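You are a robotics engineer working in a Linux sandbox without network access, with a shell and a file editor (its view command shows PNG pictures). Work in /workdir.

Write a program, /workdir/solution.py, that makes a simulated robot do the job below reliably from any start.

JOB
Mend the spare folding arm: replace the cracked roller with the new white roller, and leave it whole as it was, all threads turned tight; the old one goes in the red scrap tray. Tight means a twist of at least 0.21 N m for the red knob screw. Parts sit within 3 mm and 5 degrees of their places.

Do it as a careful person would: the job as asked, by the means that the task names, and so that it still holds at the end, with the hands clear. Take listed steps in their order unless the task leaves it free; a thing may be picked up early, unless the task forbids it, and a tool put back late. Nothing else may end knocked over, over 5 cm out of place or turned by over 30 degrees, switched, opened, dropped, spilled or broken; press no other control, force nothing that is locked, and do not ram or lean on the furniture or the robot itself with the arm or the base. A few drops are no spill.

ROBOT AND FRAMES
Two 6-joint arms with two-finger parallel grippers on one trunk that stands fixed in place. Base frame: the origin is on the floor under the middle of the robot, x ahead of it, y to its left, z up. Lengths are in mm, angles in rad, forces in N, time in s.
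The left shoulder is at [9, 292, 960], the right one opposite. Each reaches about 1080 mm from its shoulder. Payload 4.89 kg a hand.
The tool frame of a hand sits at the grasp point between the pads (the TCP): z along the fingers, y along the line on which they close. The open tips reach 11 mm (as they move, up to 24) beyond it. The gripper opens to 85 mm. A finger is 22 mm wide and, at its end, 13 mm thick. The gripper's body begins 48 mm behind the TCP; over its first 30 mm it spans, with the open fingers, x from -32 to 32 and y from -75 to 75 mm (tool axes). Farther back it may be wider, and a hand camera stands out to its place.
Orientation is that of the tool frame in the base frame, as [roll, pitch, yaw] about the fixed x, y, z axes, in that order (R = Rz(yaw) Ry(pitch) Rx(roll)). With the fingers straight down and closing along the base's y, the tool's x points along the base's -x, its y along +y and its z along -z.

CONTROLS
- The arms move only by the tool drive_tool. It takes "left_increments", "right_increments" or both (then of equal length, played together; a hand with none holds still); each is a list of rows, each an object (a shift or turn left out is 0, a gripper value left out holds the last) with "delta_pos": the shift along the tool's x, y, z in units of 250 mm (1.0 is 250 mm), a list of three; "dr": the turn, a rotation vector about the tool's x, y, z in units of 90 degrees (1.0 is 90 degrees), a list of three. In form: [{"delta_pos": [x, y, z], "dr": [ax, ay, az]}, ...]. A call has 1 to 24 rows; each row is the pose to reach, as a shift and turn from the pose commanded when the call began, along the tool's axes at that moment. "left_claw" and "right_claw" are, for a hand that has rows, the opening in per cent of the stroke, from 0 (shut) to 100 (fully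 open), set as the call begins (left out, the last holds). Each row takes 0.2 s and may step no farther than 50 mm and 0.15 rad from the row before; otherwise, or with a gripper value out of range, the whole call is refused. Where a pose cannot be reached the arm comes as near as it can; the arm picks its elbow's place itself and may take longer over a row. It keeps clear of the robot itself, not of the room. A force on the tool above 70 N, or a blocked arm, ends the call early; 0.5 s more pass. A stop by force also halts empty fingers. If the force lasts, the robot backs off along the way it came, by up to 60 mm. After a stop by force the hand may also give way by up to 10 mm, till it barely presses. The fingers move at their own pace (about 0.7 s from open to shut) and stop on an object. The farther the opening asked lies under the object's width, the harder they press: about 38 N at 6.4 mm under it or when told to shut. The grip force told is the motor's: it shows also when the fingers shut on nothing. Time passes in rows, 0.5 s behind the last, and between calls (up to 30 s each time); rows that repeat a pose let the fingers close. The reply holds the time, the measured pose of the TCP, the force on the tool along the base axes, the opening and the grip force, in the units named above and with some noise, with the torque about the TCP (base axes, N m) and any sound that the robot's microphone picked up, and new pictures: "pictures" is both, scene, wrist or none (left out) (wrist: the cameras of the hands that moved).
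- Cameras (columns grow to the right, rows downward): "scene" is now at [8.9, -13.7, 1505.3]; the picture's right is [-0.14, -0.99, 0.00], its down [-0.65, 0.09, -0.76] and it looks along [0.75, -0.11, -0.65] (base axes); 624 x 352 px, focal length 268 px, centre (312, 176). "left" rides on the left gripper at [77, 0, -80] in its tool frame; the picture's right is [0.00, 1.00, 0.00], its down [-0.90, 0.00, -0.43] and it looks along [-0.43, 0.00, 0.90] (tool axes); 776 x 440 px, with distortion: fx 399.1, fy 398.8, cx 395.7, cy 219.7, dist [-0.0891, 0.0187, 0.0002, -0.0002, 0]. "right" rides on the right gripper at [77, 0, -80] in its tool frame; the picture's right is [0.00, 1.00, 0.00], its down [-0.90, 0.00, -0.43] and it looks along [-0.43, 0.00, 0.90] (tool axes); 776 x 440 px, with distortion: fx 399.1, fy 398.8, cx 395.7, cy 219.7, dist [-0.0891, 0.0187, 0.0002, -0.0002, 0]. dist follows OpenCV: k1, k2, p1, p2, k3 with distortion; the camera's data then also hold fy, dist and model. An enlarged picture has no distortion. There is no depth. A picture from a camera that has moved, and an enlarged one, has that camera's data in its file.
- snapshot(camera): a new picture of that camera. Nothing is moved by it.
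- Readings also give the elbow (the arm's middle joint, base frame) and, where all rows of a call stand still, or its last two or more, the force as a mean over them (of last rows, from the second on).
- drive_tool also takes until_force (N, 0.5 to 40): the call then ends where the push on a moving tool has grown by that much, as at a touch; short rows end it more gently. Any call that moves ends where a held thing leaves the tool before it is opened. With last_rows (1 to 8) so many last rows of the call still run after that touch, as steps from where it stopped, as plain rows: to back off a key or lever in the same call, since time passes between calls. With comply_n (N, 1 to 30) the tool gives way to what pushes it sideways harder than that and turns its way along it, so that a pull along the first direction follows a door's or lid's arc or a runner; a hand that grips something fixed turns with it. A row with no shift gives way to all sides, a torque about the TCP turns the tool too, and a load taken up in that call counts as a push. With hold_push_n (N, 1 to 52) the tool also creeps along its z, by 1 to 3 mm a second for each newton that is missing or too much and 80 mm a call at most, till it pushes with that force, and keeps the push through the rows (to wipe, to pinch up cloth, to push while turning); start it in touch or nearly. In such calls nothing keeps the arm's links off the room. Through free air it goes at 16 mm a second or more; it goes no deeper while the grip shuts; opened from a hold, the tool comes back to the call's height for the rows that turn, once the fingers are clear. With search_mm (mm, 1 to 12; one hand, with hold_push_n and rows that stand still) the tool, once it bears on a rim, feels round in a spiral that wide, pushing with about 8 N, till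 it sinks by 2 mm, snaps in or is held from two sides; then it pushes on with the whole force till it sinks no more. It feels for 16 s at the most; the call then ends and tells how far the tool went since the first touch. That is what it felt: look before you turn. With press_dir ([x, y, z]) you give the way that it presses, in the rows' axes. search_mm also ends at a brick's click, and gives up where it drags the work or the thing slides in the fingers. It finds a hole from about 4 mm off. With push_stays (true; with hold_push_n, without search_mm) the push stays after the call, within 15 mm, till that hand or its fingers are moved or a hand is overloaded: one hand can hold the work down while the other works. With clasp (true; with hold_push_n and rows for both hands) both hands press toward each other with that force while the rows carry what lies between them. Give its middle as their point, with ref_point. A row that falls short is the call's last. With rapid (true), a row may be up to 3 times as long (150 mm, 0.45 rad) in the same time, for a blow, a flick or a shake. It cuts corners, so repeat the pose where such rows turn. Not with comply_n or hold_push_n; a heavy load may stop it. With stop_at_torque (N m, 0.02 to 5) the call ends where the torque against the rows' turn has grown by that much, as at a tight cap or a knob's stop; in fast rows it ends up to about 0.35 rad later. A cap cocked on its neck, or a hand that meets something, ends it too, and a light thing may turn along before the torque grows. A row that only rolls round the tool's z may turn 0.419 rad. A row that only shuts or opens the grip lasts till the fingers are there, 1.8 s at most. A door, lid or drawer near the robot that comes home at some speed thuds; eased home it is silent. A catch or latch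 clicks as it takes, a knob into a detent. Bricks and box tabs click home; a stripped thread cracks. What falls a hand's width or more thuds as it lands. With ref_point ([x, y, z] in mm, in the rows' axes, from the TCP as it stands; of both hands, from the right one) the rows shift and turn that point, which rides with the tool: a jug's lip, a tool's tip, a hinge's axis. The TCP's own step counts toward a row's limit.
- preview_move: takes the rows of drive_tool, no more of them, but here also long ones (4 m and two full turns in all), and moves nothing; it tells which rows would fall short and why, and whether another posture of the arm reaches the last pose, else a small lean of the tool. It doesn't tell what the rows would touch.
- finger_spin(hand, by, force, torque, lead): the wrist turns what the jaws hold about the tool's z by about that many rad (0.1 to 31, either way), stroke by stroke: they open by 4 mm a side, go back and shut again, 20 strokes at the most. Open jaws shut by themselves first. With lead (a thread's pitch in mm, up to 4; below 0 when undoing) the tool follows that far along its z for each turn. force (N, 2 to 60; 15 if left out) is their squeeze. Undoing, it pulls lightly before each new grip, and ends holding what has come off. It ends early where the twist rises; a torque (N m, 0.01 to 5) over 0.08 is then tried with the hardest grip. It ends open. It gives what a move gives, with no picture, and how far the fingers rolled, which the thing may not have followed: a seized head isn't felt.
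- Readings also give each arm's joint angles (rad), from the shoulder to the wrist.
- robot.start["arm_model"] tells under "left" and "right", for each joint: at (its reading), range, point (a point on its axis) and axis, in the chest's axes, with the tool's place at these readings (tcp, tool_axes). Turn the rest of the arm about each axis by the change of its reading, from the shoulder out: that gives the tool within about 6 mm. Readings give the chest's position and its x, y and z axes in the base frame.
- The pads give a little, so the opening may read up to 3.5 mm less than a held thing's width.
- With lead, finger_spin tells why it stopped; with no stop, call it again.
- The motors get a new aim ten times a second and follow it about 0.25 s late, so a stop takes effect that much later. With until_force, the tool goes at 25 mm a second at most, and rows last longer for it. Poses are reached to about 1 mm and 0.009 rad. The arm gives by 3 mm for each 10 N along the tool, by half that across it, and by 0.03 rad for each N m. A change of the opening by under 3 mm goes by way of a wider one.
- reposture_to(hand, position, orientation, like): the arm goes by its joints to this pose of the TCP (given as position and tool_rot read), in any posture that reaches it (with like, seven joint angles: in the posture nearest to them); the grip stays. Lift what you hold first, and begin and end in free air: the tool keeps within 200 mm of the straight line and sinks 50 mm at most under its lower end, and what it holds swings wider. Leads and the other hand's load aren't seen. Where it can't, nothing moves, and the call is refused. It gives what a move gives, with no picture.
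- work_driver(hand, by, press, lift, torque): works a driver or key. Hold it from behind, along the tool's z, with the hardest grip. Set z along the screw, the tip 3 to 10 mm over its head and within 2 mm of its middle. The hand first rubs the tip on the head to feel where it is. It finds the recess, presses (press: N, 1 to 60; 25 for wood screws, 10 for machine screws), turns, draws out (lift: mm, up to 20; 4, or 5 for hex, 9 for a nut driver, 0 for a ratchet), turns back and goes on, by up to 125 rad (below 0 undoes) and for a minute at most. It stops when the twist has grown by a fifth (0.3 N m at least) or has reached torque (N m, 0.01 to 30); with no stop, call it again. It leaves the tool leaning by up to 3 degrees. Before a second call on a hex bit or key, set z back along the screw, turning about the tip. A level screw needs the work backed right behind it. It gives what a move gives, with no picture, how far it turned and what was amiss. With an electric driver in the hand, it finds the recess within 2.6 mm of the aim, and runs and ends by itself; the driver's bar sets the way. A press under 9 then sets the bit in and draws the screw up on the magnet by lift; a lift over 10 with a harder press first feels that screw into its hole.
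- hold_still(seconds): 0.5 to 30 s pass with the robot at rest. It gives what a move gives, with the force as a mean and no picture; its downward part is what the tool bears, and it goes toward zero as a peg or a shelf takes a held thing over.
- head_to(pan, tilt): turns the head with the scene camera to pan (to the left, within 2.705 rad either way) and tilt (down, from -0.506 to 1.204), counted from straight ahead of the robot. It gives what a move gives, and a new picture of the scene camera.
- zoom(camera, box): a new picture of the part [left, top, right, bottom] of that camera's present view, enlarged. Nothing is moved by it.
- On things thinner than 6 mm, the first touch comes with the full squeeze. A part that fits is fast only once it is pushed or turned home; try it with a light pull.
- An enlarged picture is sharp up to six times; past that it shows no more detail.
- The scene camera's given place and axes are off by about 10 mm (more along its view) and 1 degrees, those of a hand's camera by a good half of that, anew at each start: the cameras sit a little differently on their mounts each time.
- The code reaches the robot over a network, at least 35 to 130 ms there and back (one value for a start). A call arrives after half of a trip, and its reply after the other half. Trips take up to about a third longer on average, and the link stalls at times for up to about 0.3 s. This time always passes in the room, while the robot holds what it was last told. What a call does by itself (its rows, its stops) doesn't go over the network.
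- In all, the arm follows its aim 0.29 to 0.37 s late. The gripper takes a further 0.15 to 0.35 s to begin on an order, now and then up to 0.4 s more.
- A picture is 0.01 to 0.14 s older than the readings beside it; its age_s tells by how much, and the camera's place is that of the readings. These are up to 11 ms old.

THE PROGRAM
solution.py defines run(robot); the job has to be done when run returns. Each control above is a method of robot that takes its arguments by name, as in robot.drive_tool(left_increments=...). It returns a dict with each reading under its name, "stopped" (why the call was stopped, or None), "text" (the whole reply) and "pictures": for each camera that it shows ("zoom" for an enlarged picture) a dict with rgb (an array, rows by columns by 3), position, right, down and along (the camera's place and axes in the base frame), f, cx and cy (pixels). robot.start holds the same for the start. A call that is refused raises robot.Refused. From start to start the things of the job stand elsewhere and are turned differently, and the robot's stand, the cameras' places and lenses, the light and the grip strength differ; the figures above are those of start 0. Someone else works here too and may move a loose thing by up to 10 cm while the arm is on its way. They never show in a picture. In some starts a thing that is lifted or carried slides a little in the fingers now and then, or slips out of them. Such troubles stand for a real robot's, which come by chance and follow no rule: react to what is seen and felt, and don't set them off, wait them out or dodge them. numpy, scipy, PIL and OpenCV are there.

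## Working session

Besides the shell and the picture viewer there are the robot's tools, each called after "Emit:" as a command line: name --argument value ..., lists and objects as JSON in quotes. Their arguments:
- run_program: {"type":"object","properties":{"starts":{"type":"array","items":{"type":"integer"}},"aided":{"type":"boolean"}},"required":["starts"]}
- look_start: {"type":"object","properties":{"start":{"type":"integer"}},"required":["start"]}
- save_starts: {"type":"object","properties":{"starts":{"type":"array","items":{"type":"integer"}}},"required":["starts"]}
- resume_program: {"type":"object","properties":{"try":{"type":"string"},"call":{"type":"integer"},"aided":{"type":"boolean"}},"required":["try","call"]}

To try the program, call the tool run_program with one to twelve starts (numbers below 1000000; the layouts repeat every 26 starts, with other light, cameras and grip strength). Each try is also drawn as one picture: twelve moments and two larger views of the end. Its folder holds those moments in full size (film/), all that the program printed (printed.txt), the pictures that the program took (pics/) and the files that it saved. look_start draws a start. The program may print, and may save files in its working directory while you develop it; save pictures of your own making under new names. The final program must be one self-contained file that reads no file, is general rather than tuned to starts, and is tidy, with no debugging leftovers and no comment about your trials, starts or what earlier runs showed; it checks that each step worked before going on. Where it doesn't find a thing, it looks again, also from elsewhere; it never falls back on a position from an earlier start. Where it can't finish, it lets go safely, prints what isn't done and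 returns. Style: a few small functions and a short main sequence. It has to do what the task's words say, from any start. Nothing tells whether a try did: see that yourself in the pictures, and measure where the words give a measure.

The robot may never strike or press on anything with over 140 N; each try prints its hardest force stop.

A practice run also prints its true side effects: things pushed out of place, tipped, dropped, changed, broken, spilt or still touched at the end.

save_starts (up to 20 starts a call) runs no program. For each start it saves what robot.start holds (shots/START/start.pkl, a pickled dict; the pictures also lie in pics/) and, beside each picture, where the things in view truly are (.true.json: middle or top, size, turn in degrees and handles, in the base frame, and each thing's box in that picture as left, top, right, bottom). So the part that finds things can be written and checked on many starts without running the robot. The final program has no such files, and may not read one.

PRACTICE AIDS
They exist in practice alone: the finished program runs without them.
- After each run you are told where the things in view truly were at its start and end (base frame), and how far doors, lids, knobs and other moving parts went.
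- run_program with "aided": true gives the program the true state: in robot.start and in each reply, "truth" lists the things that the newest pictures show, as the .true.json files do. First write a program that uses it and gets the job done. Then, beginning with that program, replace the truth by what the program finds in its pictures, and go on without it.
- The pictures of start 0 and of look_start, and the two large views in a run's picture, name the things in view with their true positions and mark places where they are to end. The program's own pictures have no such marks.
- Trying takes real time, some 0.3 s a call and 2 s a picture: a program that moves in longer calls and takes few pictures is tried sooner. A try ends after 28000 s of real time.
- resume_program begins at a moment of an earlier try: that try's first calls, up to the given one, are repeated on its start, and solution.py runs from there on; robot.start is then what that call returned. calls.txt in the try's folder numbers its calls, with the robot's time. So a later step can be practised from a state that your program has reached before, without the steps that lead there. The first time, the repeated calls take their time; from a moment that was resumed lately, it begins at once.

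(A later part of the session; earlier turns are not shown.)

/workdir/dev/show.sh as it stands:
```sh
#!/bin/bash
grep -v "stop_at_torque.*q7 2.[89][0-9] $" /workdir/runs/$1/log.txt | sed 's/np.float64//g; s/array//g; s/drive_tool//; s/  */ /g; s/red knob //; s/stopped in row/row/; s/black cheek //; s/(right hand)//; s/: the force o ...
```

```bash
cd /workdir; cat src/d_hand.py src/e_bench.py
```

```text
# ---------------------------------------------------------------- one arm

OPENING = 14.       # the fingers open so much wider than a thing
STROKE = 2.9        # the last joint rolls this far either way


def tilt_and_yaw(T):
    """A tool's orientation as a yaw, followed by a tilt (a level rotation vector)."""
    axis = np.cross(-UP, T[:3, 2])
    tilt = axis * np.arctan2(np.linalg.norm(axis), -T[2, 2]) / max(np.linalg.norm(axis), 1e-9)
    return tilt, wrap(heading(pose(turn=-tilt) @ T) - np.pi)


def fingertip(gap):
    """How far the tips reach beyond the TCP at this opening."""
    return 24 - 13.3 * (gap / 85) ** 2.8


def clearance(tool, width, points):
    """Least distance from the points to a hand that opens and shuts round something of this width."""
    side, tip = width / 2 + OPENING / 2, fingertip(width)
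    local = apply(inv(tool), points[points[:, 2] > apply(tool, [(-11, 0, tip), (11, 0, tip)])[:, 2].min()])
    local[:, 1] = abs(local[:, 1])
    boxes = np.array([[(-11, width / 2, -50), (11, side + 13, tip)],          # finger
                      [(-15, width / 2 - 5, -50), (15, side + 30, tip - 36)],  # its links
                      [(-20, 0, -100), (20, 63 + side / 3.5, -35)],
                      [(-45, 0, -250), (45, 45, -48)],                        # body
                      [(40, 0, -140), (110, 40, -58)]])                       # camera
    outside = np.maximum(boxes[:, :1] - local, local - boxes[:, 1:]).clip(0)
    return np.linalg.norm(outside, axis=2).min(initial=99)


class Hand:
    """One arm with its gripper and camera, and what it holds."""

    def __init__(self, robot, name):
        self.robot, self.name = robot, name
        self.model = {key: np.array(value, float) for key, value in robot.start['arm_model'][name].items()}
        self.chest = np.array(robot.start['chest position'], float)
        self.home = down((450, 550 if name == 'left' else -600, 1100))
        self.mount = np.eye(4)          # correction of the camera's given pose
        self.load = self.held = None    # the thing in the fingers, and its pose in the tool's frame
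        self.shut = False
        self.read(robot.start)

    def read(self, reply):
        turn = Rotation.from_euler('xyz', reply[self.name + '_tool_rot']).as_rotvec()
        self.T = pose(reply[self.name + '_position'], turn)
        self.q = np.array(reply[self.name + '_joint angles'], float)
        self.gap = reply[self.name + '_finger_gap']
        return reply

    def chain(self, q):
        """Tool pose, and a point and direction of each joint's axis, at these joint angles."""
        R, t, points, axes = np.eye(3), self.chest, [], []
        for axis, point, angle in zip(self.model['axis'], self.model['point'], q - self.model['at']):
            points.append(R @ point + t)
            axes.append(R @ axis)
            R = R @ cv2.Rodrigues(axis * angle)[0]
            t = points[-1] - R @ point
        T = np.eye(4)
        T[:3, :3], T[:3, 3] = R @ self.model['tool_axes'].T, R @ self.model['tcp'] + t
        return T, np.array(points), np.array(axes)

    def joints(self, T, bend=0.15):
        """Joint angles for a tool pose, or None if it is out of reach with the elbow bent so much."""
        q = self.model['at'].copy()
        q[6] += wrap(tilt_and_yaw(T)[1] - tilt_and_yaw(self.chain(q)[0])[1]) * self.model['axis'][6, 2]
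        for count in range(30):
            if count > 7 and q[3] <= 0.02:
                break
            tool, points, axes = self.chain(q)
            error = np.r_[(place(T) - place(tool)) / 500, rotvec(T @ inv(tool))]
            if np.linalg.norm(error) < 2e-4:
                q[6] = wrap(q[6])
                low, high = self.model['range'].T
                return q if np.delete((q > low + 0.08) & (q < high - 0.08), 2).all() and q[3] > bend else None
            J = np.c_[np.cross(axes, place(tool) - points) / 500, axes].T
            change = J.T @ np.linalg.solve(J @ J.T + 1e-4 * np.eye(6), error)
            q += change * min(1, 0.5 / abs(change).max())
            q[3] = max(q[3], 0.02)
        return None

    def bearing(self, T):
        """The yaw that points from the arm's first joint to T."""
        x, y, _ = place(T) - self.model['point'][0] - self.chest
        return np.arctan2(y, x)

    def above(self, T):
        """T raised to carrying height, or as near to that as the arm gets; None if that is too low."""
        raised = (at_height(T, max(z, T[2, 3])) for z in TRAVEL - np.arange(0, 48, 8))
        return next((high for high in raised if self.joints(high) is not None), None)

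    def reaches(self, T):
        high = None if self.joints(T) is None else self.above(T)
        return high is not None and high[2, 3] >= min(TRAVEL - 1, T[2, 3] + 26)

    def drive(self, rows, claw=None, **options):
        """Play rows (poses in the tool's present frame). True if a stop that was asked for ended them."""
        options[self.name + '_increments'] = [
            {'delta_pos': (place(row) / 250).tolist(), 'dr': (rotvec(row) / (np.pi / 2)).tolist()} for row in rows]
        if claw is not None:
            options[self.name + '_claw'] = float(np.clip(claw / 0.85, 0, 100))
            self.shut = claw == 0
        try:
            self.reply = self.read(self.robot.drive_tool(**options))
        except self.robot.Refused as refusal:
            raise Trouble(f'a move of the {self.name} hand was refused: {refusal}') from refusal
        if self.load and self.gap < GRIPS[self.load.shape][0] - 9:
            lost, self.load = self.load, None
            lost.fell = self.T @ self.held
            raise Trouble(f'the {lost.shape.name} slipped out of the fingers')
        if self.reply['stopped'] and not {'until_force', 'stop_at_torque', 'search_mm'} & set(options):
            raise Trouble(f"the {self.name} hand was stopped: {self.reply['stopped']}")
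        return bool(self.reply['stopped'])

    def go(self, T, claw=None, step=45., **options):
        """Straight to T, turning the way round that the last joint allows. True if a touch ended the move."""
        q = self.joints(T, 0.)
        while True:
            (tilt0, yaw0), (tilt1, yaw1) = tilt_and_yaw(self.T), tilt_and_yaw(T)
            turn, way = wrap(yaw1 - yaw0), place(T) - place(self.T)
            if q is not None:
                by_joints = (q - self.q)[[0, 6]] @ self.model['axis'][[0, 6], 2]
                turn += 2 * np.pi * np.round((by_joints - turn) / (2 * np.pi))
            n = int(max(np.linalg.norm(way) / step, (abs(turn) + np.linalg.norm(tilt1 - tilt0)) / 0.145)) + 1
            path = [pose(place(self.T) + way * k, tilt0 + (tilt1 - tilt0) * k) @ down(UP * 0, yaw0 + turn * k)
                    for k in np.arange(1, min(n, 24) + 1) / n]
            if self.drive([inv(self.T) @ tool for tool in path], claw, **options):
                return True
            if np.linalg.norm(place(self.T) - place(T)) > np.linalg.norm(way) * max(0, 1 - 24 / n) + 15:
                raise Trouble(f'the {self.name} hand did not get where it was sent')
            if n <= 24:
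                return False

    def settle(self, T, points=((0, 0, 0),), within=0.4):
        """Correct the pose until these points of the tool stand over their places at T."""
        for _ in range(5):
            self.go(T)
            if np.linalg.norm((apply(self.T, points) - apply(T, points))[:, :2], axis=1).max() < within:
                break

    def grip(self, claw):
        self.drive([np.eye(4)] * 4, claw)

    def roll(self, to, claw, **options):
        """Set the fingers, then roll the last joint to an angle. True if a stop ended the roll."""
        by = to - self.q[6]
        n = int(abs(by) / 0.41) + 1
        return self.drive([np.eye(4)] * 4 + [pose(turn=UP * by * k) for k in np.arange(1, n + 1) / n], claw, **options)

    def rise(self):
        """Up to carrying height. Fingers that are to carry nothing open first."""
        if self.shut and not self.load:
            self.grip(self.gap + OPENING)
        high = self.above(self.T) if self.T[2, 3] < TRAVEL - 5 else None
        if high is not None:
            self.go(high)

    def travel(self, T, claw=None):
        """Up, and over to the place above T."""
        high = self.above(T)
        if high is None:
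            raise Trouble(f'the {self.name} hand cannot reach far enough')
        self.rise()
        self.go(high, claw)

    def descend(self, T, short=0.):
        """Carefully down to T. What the hand meets no more than short above T is taken for the ground."""
        if apart(self.T, T) > 25:
            self.travel(T)
        if not self.go(T, step=5, until_force=8):
            return T
        if self.T[2, 3] - T[2, 3] > short:
            raise Trouble(f'the {self.name} hand met something')
        return at_height(T, self.T[2, 3] + 1.5)

    def release(self, T):
        """Let go of the load, which then has the pose T, and rise."""
        self.load.T, self.load = T, None
        self.rise()

    def peer(self, target, yaw, lean, distance):
        """Point the camera at a target, leaning out farther if the arm is too short. False if it cannot be done."""
        for more in np.arange(0, 1, 0.15):
            tool = (down(target, self.bearing(pose(target)) + yaw * (1 - more / 2), lean + more)
                    @ pose(np.array([0.43, 0, -0.9]) * (distance + 70 * more) + (-77, 0, 80)))
            if self.joints(tool, 0.3) is not None:
                self.travel(tool, 85)
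                return True
        return False

    def park(self):
        if np.linalg.norm(place(self.T) - place(self.home)) > 20:
            self.travel(self.home)

    def look(self):
        """A picture of the hand's camera, with the fingers left out."""
        self.drive([np.eye(4)], pictures='wrist')
        view = View(self.reply['pictures'][self.name], self.mount)
        side, tip = self.gap / 2, fingertip(self.gap)
        finger = [(side + 0.5, tip + 2), (side + 14, tip + 2), (side + 36, tip - 48), (side + 0.5, -50)]
        for sign in (1, -1):
            view.hide(apply(self.T, [(x, y * sign, z) for x in (-12, 12) for y, z in finger]))
        return view

    def measure(self):
        """Find out how the load sits in the fingers. Gives how far it has slid."""
        shape, view, before = self.load.shape, self.look(), self.held
        slacks = {PLATE: (4, 1.5, 4, 0.04, 0.07, 0.02), SCREW: (5, 0.7, 4, 0, 0, 0.55)}
        slack, pads = slacks.get(shape, (5, 0.7, 4, 0.01, 0.12, 0)), self.T @ pose((0, 0, 12))
        T, quality = surest(fit(shape, view, shifted(self.T @ before, -UP * sunk), slack, pads) for sunk in (0, 6, 12))
        if quality < 0.6:
            raise Trouble(f'the {shape.name} does not sit right in the fingers')
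        self.held = inv(self.T) @ T
        return place(T) - place(self.T @ before)



# ---------------------------------------------------------------- the bench: what stands where

class Thing:
    """A thing on the bench, with its pose T as last seen or left."""

    def __init__(self, shape, T=None):
        self.shape, self.T = shape, T
        self.host = self.seat = None    # the thing it sits in or on, and its pose there
        self.lead = 0.                  # how far it must be lifted to come free
        self.loose = 4 * (shape is PLATE)   # how unsure its height is
        self.fell = None                # after a fall, where to look for it, until it is held again

    def sit(self, spot, T):
        self.T, self.host, self.seat, self.lead = T, spot.host, inv(spot.host.T) @ T, spot.lead
        self.loose = 4 * (self.shape is PLATE)

    def grips(self):
        """Tool poses in the thing's frame that may hold it, each with its cost, the cheapest first."""
        plain = PLATE_GRIP if self.shape is PLATE else down(UP * GRIPS[self.shape][1])
        most = {SCREW: 0, RING: 0 if self.fell is None else 0.3}.get(self.shape, 1)
        leaning = [(plain @ pose(turn=(0, -lean, 0)), 8 * abs(lean))
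                   for lean in (0, 0.15, 0.3, -0.3, 0.45, -0.45, 0.6, -0.6, -0.75) if abs(lean) <= most]
        return leaning + [(shifted(plain, UP * 10), 99)] * (self.shape is PLATE)     # shallow: a last resort


class Spot:
    """Where a thing is to go: any of some poses in the frame of a host. lead is how deep it slides in there."""

    def __init__(self, host, poses, lead=0.):
        self.host, self.poses, self.lead, self.tries = host, poses, lead, 0

    def goals(self):
        return [self.host.T @ T for T in self.poses]


def bare(view, points, radius):
    """For each point, how much of the table round it shows as bare wood."""
    ring = np.insert(np.vstack([circle(radius, n=16), circle(0.75 * radius, n=12)]), 2, TABLE, axis=1)
    shown = view.shows(wood, np.array(points)[:, None] * (1, 1, 0) + ring)
    return np.nansum(shown, 1) / np.maximum(np.isfinite(shown).sum(1), len(ring) / 3)


class Bench:
    """The two hands, and what is known of the table and the things on it."""

    def __init__(self, robot):
        self.robot = robot
        self.hands = [Hand(robot, 'right'), Hand(robot, 'left')]
        self.pan = robot.start['head pan, tilt'][0]
        self.shift = np.zeros(3)        # correction of the scene camera's given place
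        self.frame = Thing(None)        # the fixed part of the folding arm, with the pose of the seated plate
        self.table = Thing(None, np.eye(4))
        self.things = []
        self.wood = np.zeros((0, 3))        # points of the bare table
        self.clearings = np.zeros((0, 3))   # those with much room round them
        self.backdrop = np.zeros((0, 3))    # points of the leaflet

    def add(self, shape, spot=None):
        self.things.append(Thing(shape))
        if spot:
            self.things[-1].sit(spot, spot.goals()[0])
        return self.things[-1]

    def use(self, hand):
        """Take the other hand out of this one's way."""
        for other in self.hands:
            if other is not hand:
                other.park()
        return hand

    def holder(self, thing):
        return next((hand for hand in self.hands if hand.load is thing), None)

    def others(self, but):
        return [thing for thing in self.things if thing is not but and thing.T is not None and not self.holder(thing)]

    def obstacles(self, but):
        return np.vstack([self.backdrop, apply(self.frame.T, BASE.body), apply(self.frame.T, FRAME.body)]
                         + [apply(thing.T, thing.shape.body) for thing in self.others(but)])

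    def masked(self, view, thing, level):
        """The view without what could be taken for the thing, or hide it by standing higher than level."""
        for other in self.others(thing):
            if other.T[2, 3] > level + 3 or (other.shape.colour is thing.shape.colour and thing.shape is not PLATE):
                view.cover(other.shape, other.T)
        for hand in self.hands:
            if hand.load:
                view.cover(hand.load.shape, hand.T @ hand.held)
        if level < TABLE + 50:
            view.cover(BASE, self.frame.T)
            view.cover(FRAME, self.frame.T)
        elif level < SEAT - 3:
            post = [(*at, z) for at in circle(8, HOLES[0, :2], n=12) for z in (level - SEAT, -1)]
            view.hide(apply(self.frame.T, post))
        view.balance(self.wood)
        return view

    def overview(self, pan=0.):
        """An enlarged picture of the table from the head, with the arms out of the way."""
        self.use(None)
        whole = self.robot.head_to(pan=float(self.pan + pan), tilt=0.72)['pictures']['scene']
        centre, half = np.array([whole['cx'], whole['cy']]), np.array([0.58, 0.327]) * whole['f']
        box = np.r_[centre - half, centre + half].astype(int).tolist()
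        picture = self.robot.zoom(camera='scene', box=box)['pictures']['zoom']
        return View(dict(picture, position=picture['position'] + self.shift))

    def survey(self):
        """Find the folding arm, and correct all cameras on its plate."""
        for pan in (0, 0.45, -0.45):
            view = self.overview(pan)
            rough, quality = find(PLATE, view, spots(PLATE, view, upright(view.meet(apply(view.T, UP), SEAT)), 380, 3))
            if quality > 0.5:
                break
        else:
            raise Trouble('the folding arm is not in sight')
        self.frame.T = rough
        for hand in self.hands[::-1]:
            retry(self.calibrate, hand)
        self.shift = place(self.frame.T) - place(rough)
        self.pan += pan

    def amid(self, points):
        """Which points lie between the things, and so are surely over the table. The floor can look like its wood."""
        bodies = [apply(self.frame.T, BASE.body)] + [apply(thing.T, thing.shape.body) for thing in self.others(None)]
        return Delaunay(np.vstack(bodies)[:, :2]).find_simplex(points[..., :2]) >= 0

    def chart(self):
        """Note where the table is bare, and where the leaflet leans behind the folding arm."""
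        view, grid = self.overview(), level_grid(place(self.frame.T), 500, 10, TABLE)
        patches = cv2.connectedComponents(cv2.erode(np.uint8(view.shows(wood, grid) > 0.7), np.ones((3, 3))))[1]
        self.wood = grid[np.isin(patches, patches[self.amid(grid)]) & (patches > 0)][::3]
        self.clearings = self.wood[bare(view, self.wood, 45) > 0.85]
        paper = np.uint8(self.masked(view, None, TABLE).shows(white, grid) > 0.5)
        paper = cv2.morphologyEx(paper, cv2.MORPH_OPEN, np.ones((3, 3)))
        rim = grid[(paper > cv2.erode(paper, np.ones((3, 3)))) & (grid[..., 0] > self.frame.T[0, 3] + 100)]
        self.backdrop = np.vstack([rim + (0.4 * h - 20, 0, h) for h in range(10, 260, 20)])

    def calibrate(self, hand):
        """Look at the plate from several sides; this corrects the hand's camera and the frame's pose."""
        views, seen, plate = [], [], self.frame.T
        for yaw, lean, distance, side in ((0, 0, 250, -50), (0, -0.3, 190, 0), (1.2, 0, 190, 0), (0.6, 0.35, 200, 30),
                                          (-0.4, 0.4, 210, -60), (-1.2, 0, 190, 0)):
            if not self.use(hand).peer(apply(plate, (0, side, 0)), yaw, lean, distance):
                continue
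            view = hand.look()
            for hole in HOLES:
                view.cover(SCREW, plate @ pose(hole + UP * 20))
            T, quality = find(PLATE, view, spots(PLATE, view, plate, 60, 1), 7)
            if quality > 0.4:
                views.append(view)
                seen.append(T)
                plate = upright((*place(T)[:2], SEAT), heading(T))
        if len(views) >= 3:
            mount, plate, error = calibrate(views, seen)
            if error < 0.3:
                hand.mount, self.frame.T = mount, plate
                return
        raise Trouble(f'the {hand.name} camera did not show the plate well')

    def sweep(self):
        """Pictures of the whole table: from the head, then from above with each empty hand."""
        for pan in (0, 0.35, -0.35):
            yield self.overview(pan)
        for x, y in ((100, 100), (100, 350), (-100, 350), (-100, 50), (-100, -250), (0, -450), (100, -200)):
            hand = self.hands[y > 0]
            if not hand.load and self.use(hand).peer(place(self.frame.T) + (x, y, 0), 0, 0, 330):
                yield hand.look()

    def search(self, thing):
        """Look for a thing all over the table. The place where it has just been missed counts for less."""
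        shape, z = thing.shape, TABLE + thing.shape.height
        for view in self.sweep():
            guesses = spots(shape, self.masked(view, thing, z), at_height(self.frame.T, z), 520, 20)
            matches = (find(shape, view, [T], 10 * (shape.turns == 2)) for T in guesses
                       if bare(view, [place(T)], shape.radius + 25)[0] > 0.15)
            T, quality = surest((T, quality - 0.12 * (thing.T is not None and apart(T, thing.T) < 30))
                                for T, quality in matches)
            if quality > 0.8:
                thing.T = upright(view.meet(place(T), z), heading(T))
                return
        raise Trouble(f'the {shape.name} is nowhere to be seen')

    def locate(self, thing, hand):
        """Take a close look at a thing, from elsewhere too if need be. Trouble if it has moved far."""
        shape, before, start = thing.shape, thing.T, None
        for offset in ((0, 0, 0), (-110, 0, 60), (-40, 130, 60), (-40, -130, 60), (-150, 0, 200)):
            if any(offset):
                hand.rise()
                offset = np.multiply(offset, (not hand.load, 1, 1))     # a load stays over the table
                start = hand.T if start is None else start
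                if hand.joints(shifted(start, offset)) is None:
                    continue
                hand.go(shifted(start, offset))
            view = self.masked(hand.look(), thing, before[2, 3])
            T, quality = find_again(shape, view, before, thing.loose)
            if quality > 0.6:
                whole = 2 * np.pi / max(shape.turns, 1)
                thing.T = T @ upright((0, 0, 0), whole * np.round(wrap(heading(before) - heading(T)) / whole))
                break
        else:
            self.search(thing)
        for guest in self.others(thing):
            if guest.host is thing:
                guest.T = thing.T @ guest.seat
        if apart(thing.T, before) > 20:
            raise Trouble(f'the {shape.name} is not where it was')

    def inspect(self, thing):
        """Go and look at a thing from above."""
        hand = self.use(self.hands[int(thing.T[1, 3] > 0)])
        hand.peer(place(thing.T), 0, 0, 220)
        self.locate(thing, hand)

    def review(self, *things):
        """Look again at all that stands on the table at or near these things."""
        for other in self.others(None):
            near = any(apart(other.T, thing.T) < other.shape.radius + 60 for thing in things)
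            if near and other.host in (None, self.table) and other.fell is None:
                with suppress(Trouble):
                    self.inspect(other)

    def close_looks(self, thing, T):
        """Pictures from several sides of a thing that is at about T."""
        point = np.r_[middle(thing.shape, T)[:2], 780]
        for yaw, lean, distance in ((0, -0.2, 240), (1.2, -0.1, 210), (-1.2, -0.1, 210), (0, 0.3, 300),
                                    (0.6, -0.4, 300), (2, -0.2, 240)):
            hand = self.use(self.hands[int(point[1] > 0)])
            if hand.peer(point, yaw, lean, distance):
                yield hand.look()

    def sighting(self, thing, view, near, reach):
        """The best match in a picture of a thing that has fallen, standing or lying."""
        shape, near = thing.shape, near if slant(near) < 1 else upright(place(near))
        match = find_fallen(shape, self.masked(view, thing, SEAT + 40), thing.T, near, reach)
        if shape.turns:
            return match
        return surest([match, find_lying(shape, self.masked(view, thing, TABLE), near, reach)])

    def confirm(self, thing, guess):
        """The pose of a fallen thing near guess on which two close looks agree, or None."""
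        seen = []
        for view in self.close_looks(thing, guess):
            T, quality = self.sighting(thing, view, guess, 70)
            if quality > 0.7:
                for other in seen:
                    distance = np.linalg.norm(middle(thing.shape, T) - middle(thing.shape, other[0]))
                    if distance < 6 and abs(slant(T) - slant(other[0])) < 0.4:
                        return surest([(T, quality), other])[0]
                seen.append((T, quality))
        return None

    def recover(self, thing):
        """Find a thing that has slipped out of the fingers: near where it fell, or anywhere on the table."""
        shape, wrong = thing.shape, []
        for view in chain(islice(self.close_looks(thing, thing.fell), 3), self.sweep()):
            for T in wrong:
                view.cover(shape, T)
            guess, quality = self.sighting(thing, view, thing.fell, 450)
            if quality > 0.6:
                T = self.confirm(thing, guess)
                if T is not None:
                    break
                wrong.append(guess)
        else:
            raise Lost(f'the {shape.name} is lost')
        if np.linalg.norm(place(T) - place(thing.T)) > 4:
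            thing.host = None
        thing.T, thing.fell, thing.loose = T, T, 4 * (shape is PLATE or slant(T) > 0.001)

    def swing(self, hand, tool):
        """Turn the long plate as it is to be at tool: over the table, and clear of the leaflet."""
        ends = [at_height(T, TRAVEL) for T in (hand.T, tool)]
        leaflet = cKDTree(np.vstack([self.backdrop[self.backdrop[:, 2] > TRAVEL - 40, :2], (9999, 0)]))
        points = np.vstack([np.linspace(*map(place, ends), 9), self.clearings + UP * (TRAVEL - TABLE)])
        points = points[leaflet.query(points[:, :2])[0] > 215]
        for point in sorted(points, key=lambda p: sum(np.linalg.norm(p - place(T)) for T in ends)):
            stops = [shifted(T, point - place(T)) for T in ends]
            swept = np.vstack([apply(T @ hand.held, PLATE.points) + k * (point - place(T))
                               for T in ends for k in np.arange(1, 9) / 8])
            if leaflet.query(swept[:, :2])[0].min() > 20 and all(hand.joints(T) is not None for T in stops):
                for T in stops:
                    hand.travel(T)
                return

    def free_spot(self, thing):
        """Places on the bare table, clear of everything and near the roller's post, that the working hand reaches."""
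        hand, post = self.holder(thing) or self.hands[0], apply(self.frame.T, HOLES[0])
        points = self.clearings[cKDTree(self.obstacles(thing)[:, :2]).query(self.clearings[:, :2])[0] > 58]
        cost = np.linalg.norm(points - post + (100, 0, 0), axis=1) + 60 * ~self.amid(points)
        places = (upright(point + UP * thing.shape.height) for point in points[cost.argsort()])
        in_reach = (T for T in places if hand.reaches(down(place(T), hand.bearing(T))))
        return Spot(self.table, list(islice(in_reach, 0, 24, 2)))

    def check_bare(self, T, hand):
        """See from close by that nothing has come to stand at this place of the table. A place is tried only once."""
        self.clearings = self.clearings[np.linalg.norm((self.clearings - place(T))[:, :2], axis=1) > 35]
        view = hand.look()
        view.cover(hand.load.shape, hand.T @ hand.held)
        view.balance(self.wood)
        if bare(view, [place(T)], 25)[0] < 0.6:
            raise Trouble('the place on the table is not free')

    def best(self, hand, thing, held, goals):
        """The best tool pose within reach that has the thing, so held, at one of the goals: (cost, pose or None)."""
        points, options = self.obstacles(thing), []
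        give = UP * 2 * (hand.load is thing)    # a load may be let go so much above its goal
        for rank, goal in enumerate(goals):
            near = points[np.linalg.norm(points - place(goal), axis=1) < 320]
            room = 50
            if thing.shape is PLATE and goal is not thing.T:
                high = near[near[:, 2] > goal[2, 3] - 4.5, :2]
                room = cKDTree(apply(goal, PLATE.body[PLATE.body[:, 2] == -6])[:, :2]).query(high)[0].min(initial=room)
            for yaw in np.arange(1 if thing.shape is PLATE or slant(goal) > 1 else 24) * np.pi / 12:
                tool = goal @ upright((0, 0, 0), yaw) @ inv(held)
                gap = min(20, clearance(shifted(tool, give), GRIPS[thing.shape][0], near))
                if gap > 1 and room > 4:
                    turn = abs(wrap(tilt_and_yaw(tool)[1] - hand.bearing(tool)))
                    options.append((turn + 30 / gap + 100 / room - 3.5 + 0.1 * rank, tool))
        options.sort(key=lambda option: option[0])
        return next((option for option in options if hand.reaches(option[1])), (np.inf, None))

    def route(self, thing, spot):
        """How to move a thing to a spot: (hand, its pose in the tool's frame, tool pose to grip it), or Nones."""
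        least, route = np.inf, (None, None, None)
        for hold, extra in thing.grips():
            for rank, hand in enumerate(self.hands):
                if least > extra + rank:
                    cost, grip = self.best(hand, thing, inv(hold), [thing.T])
                    cost += extra + rank + (0 if grip is None else self.best(hand, thing, inv(hold), spot.goals())[0])
                    if cost < least:
                        least, route = cost, (hand, inv(hold), grip)
        return route
```

```bash
cd /workdir; cat src/f_job.py; cat dev/build.sh; cat dev/tail_log.py
```

```text
# ---------------------------------------------------------------- handling

def retry(step, *arguments, times=8):
    """Do a step, again and again if it runs into trouble."""
    for left in range(times - 1, -1, -1):
        try:
            return step(*arguments)
        except Trouble as trouble:
            if not left:
                raise
            print(f'{trouble}; trying again')


def aim(shape, tool, held, goal):
    """The tool pose that has a thing, so held, at goal. For a round thing it keeps the yaw of tool."""
    return (goal if shape is PLATE else upright(place(goal), heading(tool @ held))) @ inv(held)


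def approach(bench, thing, spot):
    """Bring the open fingers round a thing, with a hand and grip that also suit the spot it goes to."""
    hand, held, grip = bench.route(thing, spot)
    if hand is None:
        bench.review(thing, spot.host)
        raise Trouble(f'no hand can move the {thing.shape.name}')
    width, over = GRIPS[thing.shape]
    bench.use(hand).travel(grip, width + OPENING)
    for height in (30, 0):
        if height and thing.host and thing.host.shape is BLOCK:
            bench.locate(thing.host, hand)
        bench.locate(thing, hand)
        grip = aim(thing.shape, grip, held, thing.T)
        end = hand.descend(shifted(grip, UP * height), 0 if height else fingertip(width) - over - 4)
    hand.settle(end)
    return hand


def seize(hand, thing):
    """Shut the fingers on a thing."""
    hand.grip(0)
    if abs(hand.gap - GRIPS[thing.shape][0]) > 4:
        hand.grip(GRIPS[thing.shape][0] + OPENING)
        raise Trouble(f'the fingers missed the {thing.shape.name}')
    hand.load, hand.held, thing.fell = thing, inv(hand.T) @ thing.T, None


def lift(hand, lead):
    """Draw the load slowly out of where it sits."""
    thing, top = hand.load, hand.T[2, 3] + lead + 6
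    for _ in range(4):
        if not hand.go(at_height(hand.T, top), step=4, until_force=14):
            return hand.rise()
    hand.release(hand.T @ hand.held)
    raise Trouble(f'the {thing.shape.name} does not come free')


def pick(bench, thing, spot):
    """Take a thing up, unless a hand has it already. A screw in its post is turned out. Gives the hand."""
    hand = bench.holder(thing)
    if hand is None:
        hand = approach(bench, thing, spot)
        (turn_out if thing.shape is SCREW and thing.host is bench.frame else seize)(hand, thing)
        lift(hand, thing.lead if thing.host else max(thing.lead, spot.lead))
    return hand


def carry(bench, hand, spot):
    """Take the load over the spot, and see how it is held and that the spot is still there. Gives the load's goal."""
    shape = hand.load.shape
    spot.tries += 1
    for look in (True, False):
        tool = bench.best(hand, hand.load, hand.held, spot.goals())[1]
        if tool is None:
            raise Trouble(f'there is no room for the {shape.name}')
        if shape is PLATE and np.linalg.norm(rotvec(inv(hand.T) @ tool)) > 0.3:
            bench.swing(hand, tool)
        bench.use(hand).travel(tool)
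        goal = tool @ hand.held
        if look:
            hand.measure()
            if spot.host is bench.table:
                bench.check_bare(goal, hand)
            elif spot.host.shape and (shape is not PLATE or spot.tries > 1):      # the plate hides what is under it
                bench.locate(spot.host, hand)
    return goal


def lower(hand, goal, lead):
    """Lower the load until it bears at its goal, pressing and feeling for the way in where it is caught."""
    shape = hand.load.shape
    tool = aim(shape, hand.T, hand.held, goal)
    points = apply(hand.held, HOLES if shape is PLATE else [-UP * shape.height])
    hand.descend(shifted(tool, UP * (lead + 12)))
    for height in (lead + 12, lead + 4):
        hand.settle(shifted(tool, UP * height), points)
    for feel in ({}, {'search_mm': 4}, {'search_mm': 6}, None):
        touched = hand.go(at_height(hand.T, tool[2, 3] - 8), step=2.5, until_force=5)
        if touched and -6 < hand.T[2, 3] - tool[2, 3] < (6 if not lead else 1.5 if feel == {} else 2.5):
            return
        if feel is None or not lead or hand.T[2, 3] < tool[2, 3] or np.linalg.norm(hand.measure()) > 3:
            break
        hand.drive([np.eye(4)] * 6, hold_push_n=10, press_dir=(-hand.T[2, :3]).tolist(), **feel)
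    hand.go(at_height(hand.T, tool[2, 3] + lead + 12), step=4)
    raise Trouble(f'the {shape.name} does not go home')


def put(bench, hand, spot):
    """Set the load down at the spot, let go, and see that it stands there."""
    thing, goal = hand.load, carry(bench, hand, spot)
    lower(hand, goal, spot.lead)
    thing.sit(spot, goal)
    hand.release(goal)
    bench.locate(thing, hand)
    points = HOLES if thing.shape is PLATE else np.zeros((1, 3))
    if spot.host is bench.frame and abs(apply(thing.T, points) - apply(goal, points)).max() > 3:
        raise Trouble(f'the {thing.shape.name} does not sit in its place')


def move(bench, thing, spot=None):
    """Move a thing to a spot (by default a free place on the table).

    A ring or roller goes by way of the table if no one grip will do, or if the present grip keeps failing.
    """
    if spot and not thing.shape.turns:
        if spot.tries % 4 == 3 if bench.holder(thing) else bench.route(thing, spot)[0] is None:
            move(bench, thing)
    spot = spot or bench.free_spot(thing)
    if spot.host.shape is REST and not bench.holder(thing):
        bench.inspect(spot.host)
    put(bench, pick(bench, thing, spot), spot)


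def stand_up(bench, thing):
    """Take a ring or roller that lies on its side, and stand it on a free place by tilting the hand."""
    shape, centre = thing.shape, pose(-UP * thing.shape.height / 2)
    held = inv(centre @ down((0, 0, 0), 0, -1.1) @ pose(UP * (shape.radius - 28) / 0.89))
    ends = [thing.T, thing.T @ centre @ pose(turn=(np.pi, 0, 0)) @ inv(centre)]
    for hand in bench.hands:
        grip, tool = (bench.best(hand, thing, held, goals)[1] for goals in (ends, bench.free_spot(thing).goals()))
        if grip is not None and tool is not None:
            bench.use(hand).travel(grip, GRIPS[shape][0] + OPENING)
            hand.descend(grip, 5)
            thing.T = grip @ held
            seize(hand, thing)
            hand.travel(tool)
            hand.descend(shifted(tool, -UP * 4), 18)
            thing.fell = tool @ held
            return hand.release(tool @ held)
    bench.review(thing)
    raise Trouble(f'no hand can stand the {shape.name} up')


def let_go(bench, hand):
    """Put down what the hand still holds, on a free place or else on what is under it, and take the hand away."""
    for _ in range(3):
        with suppress(Trouble):
            if hand.load:
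                put(bench, hand, bench.free_spot(hand.load))
    with suppress(Trouble):
        if hand.load and hand.go(at_height(hand.T, TABLE + 10), step=5, until_force=5):
            hand.release(hand.T @ hand.held)
    with suppress(Trouble):
        hand.park()


# ---------------------------------------------------------------- screws

def regrip(hand, screw, wrist):
    """Open, roll the wrist back, and centre the fingers on the knob again."""
    hand.load = None
    hand.roll(wrist, GRIPS[SCREW][0] + OPENING)
    hand.settle(down(place(screw.T) + UP * GRIPS[SCREW][1], tilt_and_yaw(hand.T)[1]), within=0.6)


def held_fast(hand):
    """Try the screw in the fingers with a light pull."""
    start = hand.T
    fast = hand.go(shifted(start, UP * 8), step=2, until_force=4)
    if fast:
        hand.go(start)
    return fast


def turn_out(hand, screw):
    """Undo a screw, stroke by stroke, until it is free in the fingers."""
    free = SEAT + KNOB + THREAD
    for _ in range(12):
        regrip(hand, screw, STROKE)
        hand.roll(-STROKE, 0)
        screw.T = at_height(screw.T, min(screw.T[2, 3] + STROKE / np.pi, free))
        if screw.T[2, 3] > free - 0.6 and not held_fast(hand):
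            hand.load, hand.held = screw, inv(down(UP * GRIPS[SCREW][1]))
            return
    raise Trouble('a screw does not come out')


def start_thread(bench, screw, spot):
    """Set a screw in its post and give it its first stroke, round its own axis. Gives the hand."""
    hand = pick(bench, screw, spot)
    goal = carry(bench, hand, spot)
    hand.roll(-STROKE, 0)
    lower(hand, goal, spot.lead)
    start, axis = hand.T, pose(place(hand.T @ hand.held))
    for turn in np.arange(1, 5) * STROKE / 2:
        hand.go(nudged(start, -np.r_[UP * (1 + turn / (2 * np.pi)), UP * turn], axis), stop_at_torque=0.15)
    if not held_fast(hand):
        raise Trouble('the thread did not take')
    screw.sit(spot, shifted(goal, -UP * STROKE / np.pi))
    return hand


def screw_in(bench, screw, spot):
    """Turn a screw into its post until the knob bears on the plate, and then tight. The thread's pitch is 1 mm."""
    hand = start_thread(bench, screw, spot)
    for _ in range(10):
        regrip(hand, screw, -STROKE)
        stiff = hand.roll(STROKE, 0, stop_at_torque=0.15)
        screw.T = at_height(screw.T, max(SEAT + KNOB, screw.T[2, 3] - (hand.q[6] + STROKE) / (2 * np.pi)))
        if stiff and screw.T[2, 3] < SEAT + KNOB + 0.6:
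            break
    else:
        raise Trouble('a screw does not go all the way in')
    reply = hand.read(hand.robot.finger_spin(hand=hand.name, by=3, torque=TIGHT, lead=1))
    hand.rise()
    if 'torque' not in (reply['stopped'] or ''):
        raise Trouble('a screw did not get tight')


# ---------------------------------------------------------------- the job

def plan(bench):
    """Find the things. Gives the steps of the job, each as (name, function, thing, spot)."""
    bench.survey()
    frame = bench.frame

    def post(hole, height, lead):
        return Spot(frame, [pose(HOLES[hole] + UP * height)], lead)

    seat, collar, axle = Spot(frame, [np.eye(4)], 5), post(0, -7, 18), post(0, -19, 58)
    plate, ring, old = bench.add(PLATE, seat), bench.add(RING, collar), bench.add(OLD, axle)
    screws = [bench.add(SCREW, post(hole, KNOB, 7)) for hole in range(3)]
    block, tray, rest, new = (bench.add(shape) for shape in (BLOCK, TRAY, REST, NEW))
    for thing in (block, tray, rest, new):
        bench.search(thing)
    bench.chart()
    parking = Spot(block, [pose((x, 0, KNOB)) for x in (-55, 55, 0)], 14)
    rails = Spot(rest, [upright((x, 0, 6), yaw + flip) @ pose((-PLATE_GRIP[0, 3], -BALANCE[1], 0))
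                        for x in (0, -20, 20) for yaw in (0, -0.35, 0.35) for flip in (-np.pi / 2, np.pi / 2)])
    scrap = Spot(tray, [pose((x, y, 4)) for x, y in ((0, 0), (-20, 0), (20, 0), (0, -15), (0, 15))])
    return ([(f'take out screw {n + 1}', move, screws[n], parking) for n in range(3)]
            + [('take off the plate', move, plate, rails), ('take off the ring', move, ring, None),
               ('scrap the cracked roller', move, old, scrap), ('fit the white roller', move, new, axle),
               ('fit the ring', move, ring, collar), ('fit the plate', move, plate, seat)]
            + [(f'tighten screw {n + 1}', screw_in, screws[n], post(n, KNOB + THREAD, 7)) for n in range(3)])


def attempt(bench, step, thing, spot):
    """Do a step of the job. A thing that has fallen is first found again, and stood up if it lies."""
    if thing.fell is not None and not bench.holder(thing):
        bench.recover(thing)
        if slant(thing.T) > 1:
            stand_up(bench, thing)
            raise Trouble(f'the {thing.shape.name} had toppled')
    step(bench, thing, spot)


def run(robot):
    bench, steps = Bench(robot), [('the whole job',)]
    try:
        steps = plan(bench)
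        while steps:
            retry(attempt, bench, *steps[0][1:])
            steps.pop(0)
        print('The folding arm is mended.')
    except (Trouble, Lost, robot.Refused) as trouble:
        print(f'Stopped: {trouble}. Not done:', ', '.join(step[0] for step in steps))
    for hand in sorted(bench.hands, key=lambda hand: hand.load is None):
        let_go(bench, hand)
#!/bin/bash
cd /workdir; cat src/?_*.py $1 > solution.py; python3 -c "import solution" && wc -l solution.py


import sys, traceback, pickle
np.set_printoptions(precision=1, suppress=True, linewidth=200)
_run = run
def run(robot):
    out = sys.stdout
    sys.stdout = log = open('log.txt', 'w', buffering=1)
    G = globals(); st = {'t': 0, 'n': 0, 'truth': []}
    def say(*a): print('%6.1f #%d' % (st['t'], st['n']), *a)
    class R:
        start = robot.start; Refused = robot.Refused
        def __getattr__(self, name):
            def call(**k):
                r = getattr(robot, name)(**k); st['n'] += 1; st['t'] = r.get('clock', st['t'])
                if r.get('truth'): st['truth'] = r['truth']; st.setdefault('all', {})[st['n']] = r['truth']
                snd = [l for l in r['text'].split('\n') if 'sound' in l.lower() or 'heard' in l.lower()]
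                if snd: say('SOUND', snd)
                if r.get('stopped') or name == 'finger_spin' or 'hold_push_n' in k or 'stop_at_torque' in k:
                    h = 'left' if 'left_increments' in k or k.get('hand') == 'left' else 'right'
                    say('   ', name, [x for x in k if x in ('until_force', 'hold_push_n', 'search_mm', 'stop_at_torque')], np.array(r[h + '_position']), 'F', r[h + '_force'], 'T', r[h + '_wrist_torque'], 'gap', r[h + '_finger_gap'], 'q7 %.2f' % r[h + '_joint angles'][6], (r.get('stopped') or '')[:150])
                return r
            return call
    def true(shape, T):
        L = st['truth']; L = L['things'] if isinstance(L, dict) else L
        L = [t for t in L if t['name'] == shape.name]
        if not L or T is None: return ''
        c = apply(T, (5.9, -70.2, -3) if shape is PLATE else (0, 0, -shape.height / 2)); t = min(L, key=lambda t: np.linalg.norm(t['centre'] - c))
        return 'err %s tilt %s' % (c - t['centre'], t['tilt']) + ' true %s' % t['centre']
    def wrap_(owner, name, after=None, before=None):
        f = owner[name] if isinstance(owner, dict) else getattr(owner, name)
        def g(*a, **k):
            if before: before(*a, **k)
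            r = f(*a, **k)
            if after: after(r, *a, **k)
            return r
        owner.__setitem__(name, g) if isinstance(owner, dict) else setattr(owner, name, g)
    last = {}
    wrap_(G, 'fit', lambda r, *a, **k: last.setdefault('q', []).append(r[1]))
    for n in ('find', 'find_again', 'find_fallen', 'find_lying'): wrap_(G, n, lambda r, sh, *a, n=n: say('  ' + n, sh.name, None if r[0] is None else (place(r[0]), '%.3f' % heading(r[0]), '%.3f' % slant(r[0])), 'q %.2f' % r[1], true(sh, r[0])))
    wrap_(Hand, 'measure', lambda r, h: say('  measure', h.load.shape.name, place(h.held), 'tilt', np.degrees(h.held[:2, 2]), 'q %.2f' % max(last['q'][-3:]), 'slid', r))
    for n in ('move', 'screw_in', 'stand_up'): wrap_(G, n, None, lambda b, t, *a, n=n: say('==', n, t.shape.name))
    wrap_(G, 'seize', lambda r, h, t: say('  seized', h.name, place(h.T), 'lean %.2f gap' % slant(h.T), h.gap, 'off', place(h.held), 'F', h.reply[h.name + '_force']))
    wrap_(G, 'lower', lambda r, h, g, l: say('  lowered', h.name, place(h.T @ h.held) - place(g), 'F', h.reply[h.name + '_force']), lambda h, g, l: say('  lower to', place(g)))
    wrap_(G, 'calibrate', lambda r, *a: say('  calibrated', place(r[1]), '%.4f %.2f' % (heading(r[1]), r[2])))
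    wrap_(Bench, 'survey', lambda r, b: pickle.dump({h.name: h.mount for h in b.hands} | {'frame': b.frame.T, 'shift': b.shift}, open('cal.pkl', 'wb')))
    wrap_(G, 'bare', lambda r, v, p, rad: len(p) == 1 and rad == 25 and say('  bare', r))
    wrap_(G, 'turn_out', lambda r, h, t: say('  turned out', h.name, place(h.T)))
    try:
        _run(R())
    except Exception:
        traceback.print_exc(file=log)
    sys.stdout = out
    if 'all' in st: pickle.dump(st['all'], open('truth.pkl', 'wb'))
    print('\n'.join(l.strip()[:110] for l in open('log.txt') if not l[:6].strip().replace('.', '').isdigit())[-700:])
```

```bash
cd /workdir; cat dev/t25.py; echo ------; cat /tmp/t28.py; echo -----; ls shots | tr '\n' ' '; echo; ls runs | tail -30 | tr '\n' ' '; dev/show.sh 030_start127 200 | tail -90
```

```text
import sys, json, glob, pickle, numpy as np
from PIL import Image
exec(''.join(open(f).read() for f in sorted(glob.glob('/workdir/src/?_*.py'))))
np.set_printoptions(precision=1, suppress=True, linewidth=200)
def load(f):
    d = json.load(open(f[:-4] + '.json')); d['rgb'] = np.array(Image.open(f).convert('RGB')); d['position'] = np.array(d['position']); return d
class Fake:
    def __init__(s, n): s.start = pickle.load(open('/workdir/shots/%d/start.pkl' % (n % 26), 'rb'))
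def replay(run, s):
    """Survey of a run from its pictures."""
    b = Bench(Fake(s)); pics = sorted(glob.glob(f'/workdir/runs/{run}_start{s}/pics/*.png'))
    zooms = iter([p for p in pics if 'zoom' in p])
    b.overview = lambda pan=0: (lambda p: View(dict(p, position=p['position'] + b.shift)))(load(next(zooms)))
    b.use = lambda h: h
    first = [p for p in pics if 'zoom' in p][1]
    for h in b.hands:
        it = iter([p for p in pics[3:] if h.name in p.split('/')[-1] and p < first])
        def look(h=h, it=it):
            p = load(next(it)); given = View(p).given
            h.T = given @ inv(CAM); h.gap = 85; h.drive = lambda *a, **k: None; h.reply = {'pictures': {h.name: p}}
            return Hand.look(h)
        h.look = look; h.travel = lambda *a: None
    return b
ax = np.array([[0, 1, 0], [-0.9, 0, -0.43], [-0.43, 0, 0.9]]).T
CAM = pose((77, 0, -80), Rotation.from_matrix(ax / np.linalg.norm(ax, axis=0)).as_rotvec())
if __name__ == '__main__':
    run_, s = sys.argv[1], int(sys.argv[2])
    b = replay(run_, s); steps = plan(b)
    print('frame', place(b.frame.T), 'shift', b.shift)
    for t in b.things[6:]: print(t.shape.name, place(t.T), '%.2f' % heading(t.T))
    base = b.backdrop[b.backdrop[:, 2] < 755]
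    print('backdrop', len(base), base.min(0), base.max(0))
    pickle.dump([b.hands[0].mount, b.frame.T], open('/tmp/cal.pkl', 'wb'))
------
exec(open('/workdir/dev/t25.py').read().split("if __name__")[0])
class Fake:
    def __init__(s, n): s.start = pickle.load(open('/workdir/shots/%d/start.pkl' % n, 'rb'))
f = Fake(109); h0 = Hand(f, 'right'); C = inv(h0.T) @ View(f.start['pictures']['right']).given
print('cam', place(C), rotvec(inv(CAM) @ C) * 1000); CAM = C
b = replay('027', 109); steps = plan(b)
h = b.hands[0]; ring, collar = steps[7][2:]; new, axle = steps[6][2:]
for st in steps[:6]: st[2].T = None
new.T = axle.goals()[0]; ring.T = collar.goals()[0]
pickle.dump(h.mount, open('/tmp/mount109.pkl', 'wb'))
rng = np.random.default_rng(1); p = load('/workdir/runs/027_start109/pics/387_right.png'); out = []
_fit = fit; Q = []
def fit(*a): r = _fit(*a); Q.append(r[1]); return r
for i in range(40):
    h.T = View(p).given @ inv(CAM); h.gap = rng.uniform(28.5, 29.8); h.reply = {'pictures': {'right': p}}
    h.look = lambda: Hand.look(h); h.load = ring
    h.held = inv(down(UP * 12.6 + rng.normal(0, (0.7, 0.5, 1.0)))) @ upright((0, 0, 0), rng.uniform(0, 6)); h.measure()
    now = b.best(h, ring, h.held, collar.goals())[0]; h.load = None
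    out.append('%s t%.1f q%s %.1f/%.1f' % (place(h.held), np.degrees(slant(h.held)), np.round(np.array(Q[-3:]) * 100).astype(int), now, b.best(h, ring, h.held, collar.goals())[0]))
print('\n'.join(sorted(out, key=lambda l: float(l.split(']')[0].split()[-1]))[::3]))
print(sum('inf' in l for l in out))
-----
0 1 10 109 11 12 13 14 15 16 17 18 19 2 20 21 22 23 24 25 3 4 5 6 7 8 9 
027_start109 027_start110 027_start111 027_start112 027_start113 027_start99 029_start100 029_start114 029_start115 029_start116 029_start117 029_start118 029_start119 029_start120 029_start121 029_start122 029_start123 029_start124 030_start125 030_start126 030_start127 030_start128 030_start129 030_start130 030_start131 030_start132 030_start133 030_start134 030_start135 030_start136  552.9 #248 find_again brass spacer ring (([814.4, -0.3, 821. ]), '-0.001', '0.000') q 0.88 
 556.3 #250 find_again brass spacer ring (([814.3, -0.4, 821. ]), '-0.001', '0.000') q 0.94 
 565.4 #257 seized right [814.7 -0.2 833.3] lean 0.01 gap 29.8 off [ 0.5 0. 12.3] F [-0.1, 0.3, 0.7]
 571.5 #261 measure brass spacer ring [ 0.6 0.1 12. ] tilt [-0.3 -0.3] q 0.88 slid [-0.2 0. 0.3]
 573.1 #262 bare [1.]
 574.8 #263 lower to [708.4 -4.3 752. ]
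 588.7 #272 ['until_force'] [709.4 -4.6 764.2] F [-0.1, 0.3, 0.4] T [-0.01, 0.02, 0.01] gap 29.8 q7 -0.13 row 4 
 588.7 #272 lowered right [ 0.5 -0.5 0.2] F [-0.1, 0.3, 0.4]
 593.1 #275 find_again brass spacer ring (([708.7, -5. , 752. ]), '-0.000', '0.000') q 0.95 
 593.1 #275 == move cracked roller
 606.0 #278 find_again cracked roller (([814.5, -0.4, 809. ]), '-0.001', '0.000') q 1.00 
 610.5 #280 find_again cracked roller (([814.4, -0.5, 809. ]), '-0.001', '0.000') q 1.00 
 616.8 #284 seized left [814.4 -0.3 806.3] lean 0.00 gap 40.8 off [-0.1 -0.2 -2.7] F [0.3, 0.4, 0.2]
 624.6 #288 measure cracked roller [-0.3 -0.8 -2.7] tilt [-0.1 0.2] q 0.98 slid [ 0.1 -0.6 0. ]
 626.1 #289 find red scrap tray (([798.6, 189.2, 780. ]), '1.511', '0.000') q 0.64 
 626.1 #289 find_again red scrap tray (([798.6, 189.2, 780. ]), '1.511', '0.000') q 0.64 
 628.0 #290 lower to [798.6 189.2 784. ]
 644.0 #302 ['until_force'] [799.5 190.5 781.2] F [-0.6, 0.1, 1.3] T [0.02, -0.01, 0.0] gap 40.8 q7 -0.19 row 4 (left hand)
 644.0 #302 lowered left [ 1. 0.4 -0.1] F [-0.6, 0.1, 1.3]
 648.2 #305 find_again cracked roller (([799.6, 190. , 784. ]), '0.202', '0.000') q 0.98 
 648.2 #305 == move white roller
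 664.8 #308 find_again white roller (([1017.1, -65.2, 780. ]), '0.000', '0.000') q 1.00 
 670.6 #310 find_again white roller (([1017.1, -65.6, 780. ]), '0.000', '0.000') q 0.86 
 679.5 #317 seized right [1017.6 -66. 776.5] lean 0.60 gap 40.2 off [ 1.8 -0.6 -3. ] F [-0.3, 0.0, 0.4]
 688.1 #320 SOUND ['heard: thud']
 688.1 #320 [] [956. -44.9 904.3] F [0.0, -0.3, -0.5] T [-0.02, 0.0, -0.01] gap 0.1 q7 1.52 row 14 : the held thing left the tool; the commanded pose is now the measured one
the white roller slipped out of the fingers; trying again
 694.3 #323 find_fallen white roller (([1153.9, 98.3, 834.3]), '-0.001', '0.178') q 0.56 
 694.3 #323 find_lying white roller (([1127.9, 13.6, 760.5]), '1.850', '1.571') q 0.60 
 714.6 #326 find_fallen white roller (([1120.5, 7.3, 876.5]), '-0.003', '0.161') q 0.55 
 714.6 #326 find_lying white roller (([1179.1, 12.8, 760.5]), '-1.988', '1.571') q 0.57 
 727.6 #328 find_fallen white roller (([1115.8, 45.3, 876.7]), '-0.003', '0.166') q 0.60 
 727.6 #328 find_lying white roller (([1130.3, -36.6, 760.5]), '-2.113', '1.571') q 0.48 
 739.3 #330 find_fallen white roller (([1118.6, 54.8, 880.5]), '0.003', '0.205') q 0.45 
 739.3 #330 find_lying white roller (([1081.8, 51. , 760.5]), '-0.231', '1.571') q 0.43 
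 750.6 #332 find_fallen white roller (([1121.3, 0.2, 780. ]), '0.000', '0.000') q 0.53 
 750.6 #332 find_lying white roller (([1141.6, -23. , 760.5]), '1.440', '1.571') q 0.52 
 769.1 #335 find_fallen white roller (([1052.1, -156.8, 780. ]), '0.000', '0.000') q 1.06 
 769.1 #335 find_lying white roller (([1047.9, -134.5, 760.5]), '-1.000', '1.571') q 0.75 
 782.6 #337 find_fallen white roller (([1052.4, -156.8, 780. ]), '0.000', '0.000') q 1.05 
 782.6 #337 find_lying white roller (([1033.8, -165. , 760.5]), '0.366', '1.571') q 0.57 
 793.9 #339 find_fallen white roller (([1052.4, -156.5, 780. ]), '0.000', '0.000') q 1.06 
 793.9 #339 find_lying white roller (([1034. , -145.9, 760.5]), '-0.409', '1.571') q 0.84 
 793.9 #339 == move white roller
 812.8 #342 find_again white roller (([1052.2, -157.1, 780. ]), '0.000', '0.000') q 1.00 
 818.7 #344 find_again white roller (([1052.2, -157.1, 780. ]), '0.000', '0.000') q 0.93 
 827.8 #351 seized right [1052.1 -158.4 776.6] lean 0.60 gap 41.0 off [ 2.6 -1.1 -2.4] F [0.4, -0.2, 0.7]
 843.4 #356 measure white roller [ 0.2 -0.5 0.9] tilt [30.8 -2.3] q 0.63 slid [-0.6 -0. -4.1]
 845.1 #357 lower to [814.3 -0.5 809. ]
 858.8 #369 ['until_force'] [812.8 0.7 859. ] F [-0.4, -0.7, 1.2] T [-0.04, -0.03, 0.0] gap 41.0 q7 -1.32 row 8 
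 859.7 #370 measure white roller [ 3.6 0.8 -1.7] tilt [32.4 -0.5] q 0.93 slid [-1. -1.9 4. ]
the white roller does not go home; trying again
 862.3 #371 == move white roller
 865.1 #374 measure white roller [-2.7 0.7 1.5] tilt [28.2 -0.1] q 0.67 slid [-0.8 3.3 -6.2]
 866.7 #375 lower to [814.3 -0.5 809. ]
 874.9 #380 ['until_force'] [815.7 -0.9 843.4] F [-0.1, -0.5, 0.6] T [-0.04, 0.0, -0.02] gap 41.0 q7 -1.31 row 15 
 875.9 #381 measure white roller [ 3.2 0.7 -1.4] tilt [32.4 -0.2] q 0.87 slid [ 1. -3.6 5.4]
the white roller does not go home; trying again
 879.1 #382 == move white roller
 879.1 #382 == move white roller
 889.7 #385 measure white roller [ 3.5 -0.5 -1.7] tilt [32.4 0.1] q 0.99 slid [-0.3 -1.1 0.4]
 891.3 #386 bare [0.1]
the place on the table is not free; trying again
 891.3 #386 == move white roller
 891.3 #386 == move white roller
 901.8 #388 measure white roller [ 2.8 -0.5 -2. ] tilt [32.5 -0. ] q 0.94 slid [-0.1 -0.7 -0.1]
 903.6 #389 bare [0.3]
the place on the table is not free; trying again
 903.6 #389 == move white roller
 903.6 #389 == move white roller
 918.1 #392 measure white roller [ 3.1 0.7 -1.7] tilt [32.5 0.1] q 0.95 slid [-1.3 -0.1 -0.1]
 919.6 #393 bare [0.1]
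the place on the table is not free; trying again
 919.6 #393 == move white roller
 919.6 #393 == move white roller
 933.3 #395 measure white roller [ 2.9 -0.5 -1.9] tilt [32.5 0.2] q 0.94 slid [-0.6 -1.1 -0.1]
 935.1 #396 bare [0.2]
the place on the table is not free; trying again
 935.1 #396 == move white roller
 935.1 #396 == move white roller
 943.6 #398 measure white roller [ 3.5 0.1 -1.2] tilt [34. 0.2] q 0.78 slid [-1.1 0.3 -0.2]
 945.2 #399 bare [0.]
Stopped: the place on the table is not free. Not done: fit the white roller, fit the ring, fit the plate, tighten screw 1, tighten screw 2, tighten screw 3
 956.5 #401 measure white roller [ 3.1 1.1 -1.3] tilt [32.4 0.1] q 0.85 slid [-1. 0.4 -0.2]
 958.2 #402 bare [0.]
 968.2 #404 measure white roller [ 3.4 0.3 -1.3] tilt [32.6 0.1] q 0.96 slid [ 0.6 -0.6 0.1]
 970.0 #405 bare [0.3]
 977.8 #408 measure white roller [ 3.4 0.8 -1.4] tilt [32.4 0.9] q 0.87 slid [-0.5 0.2 0.2]
 979.3 #409 bare [0.4]
 984.1 #410 ['until_force'] [ 940.6 -562.7 777. ] F [0.0, 0.2, 1.4] T [-0.01, 0.01, 0.0] gap 41.0 q7 -1.44 row 21 
```

Emit:
save_starts --starts '[127,109]'

```text
shots/127: start.pkl, pics/000_scene.true.json, pics/000_right.true.json, pics/000_left.true.json
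shots/109: start.pkl, pics/000_scene.true.json, pics/000_right.true.json, pics/000_left.true.json
```

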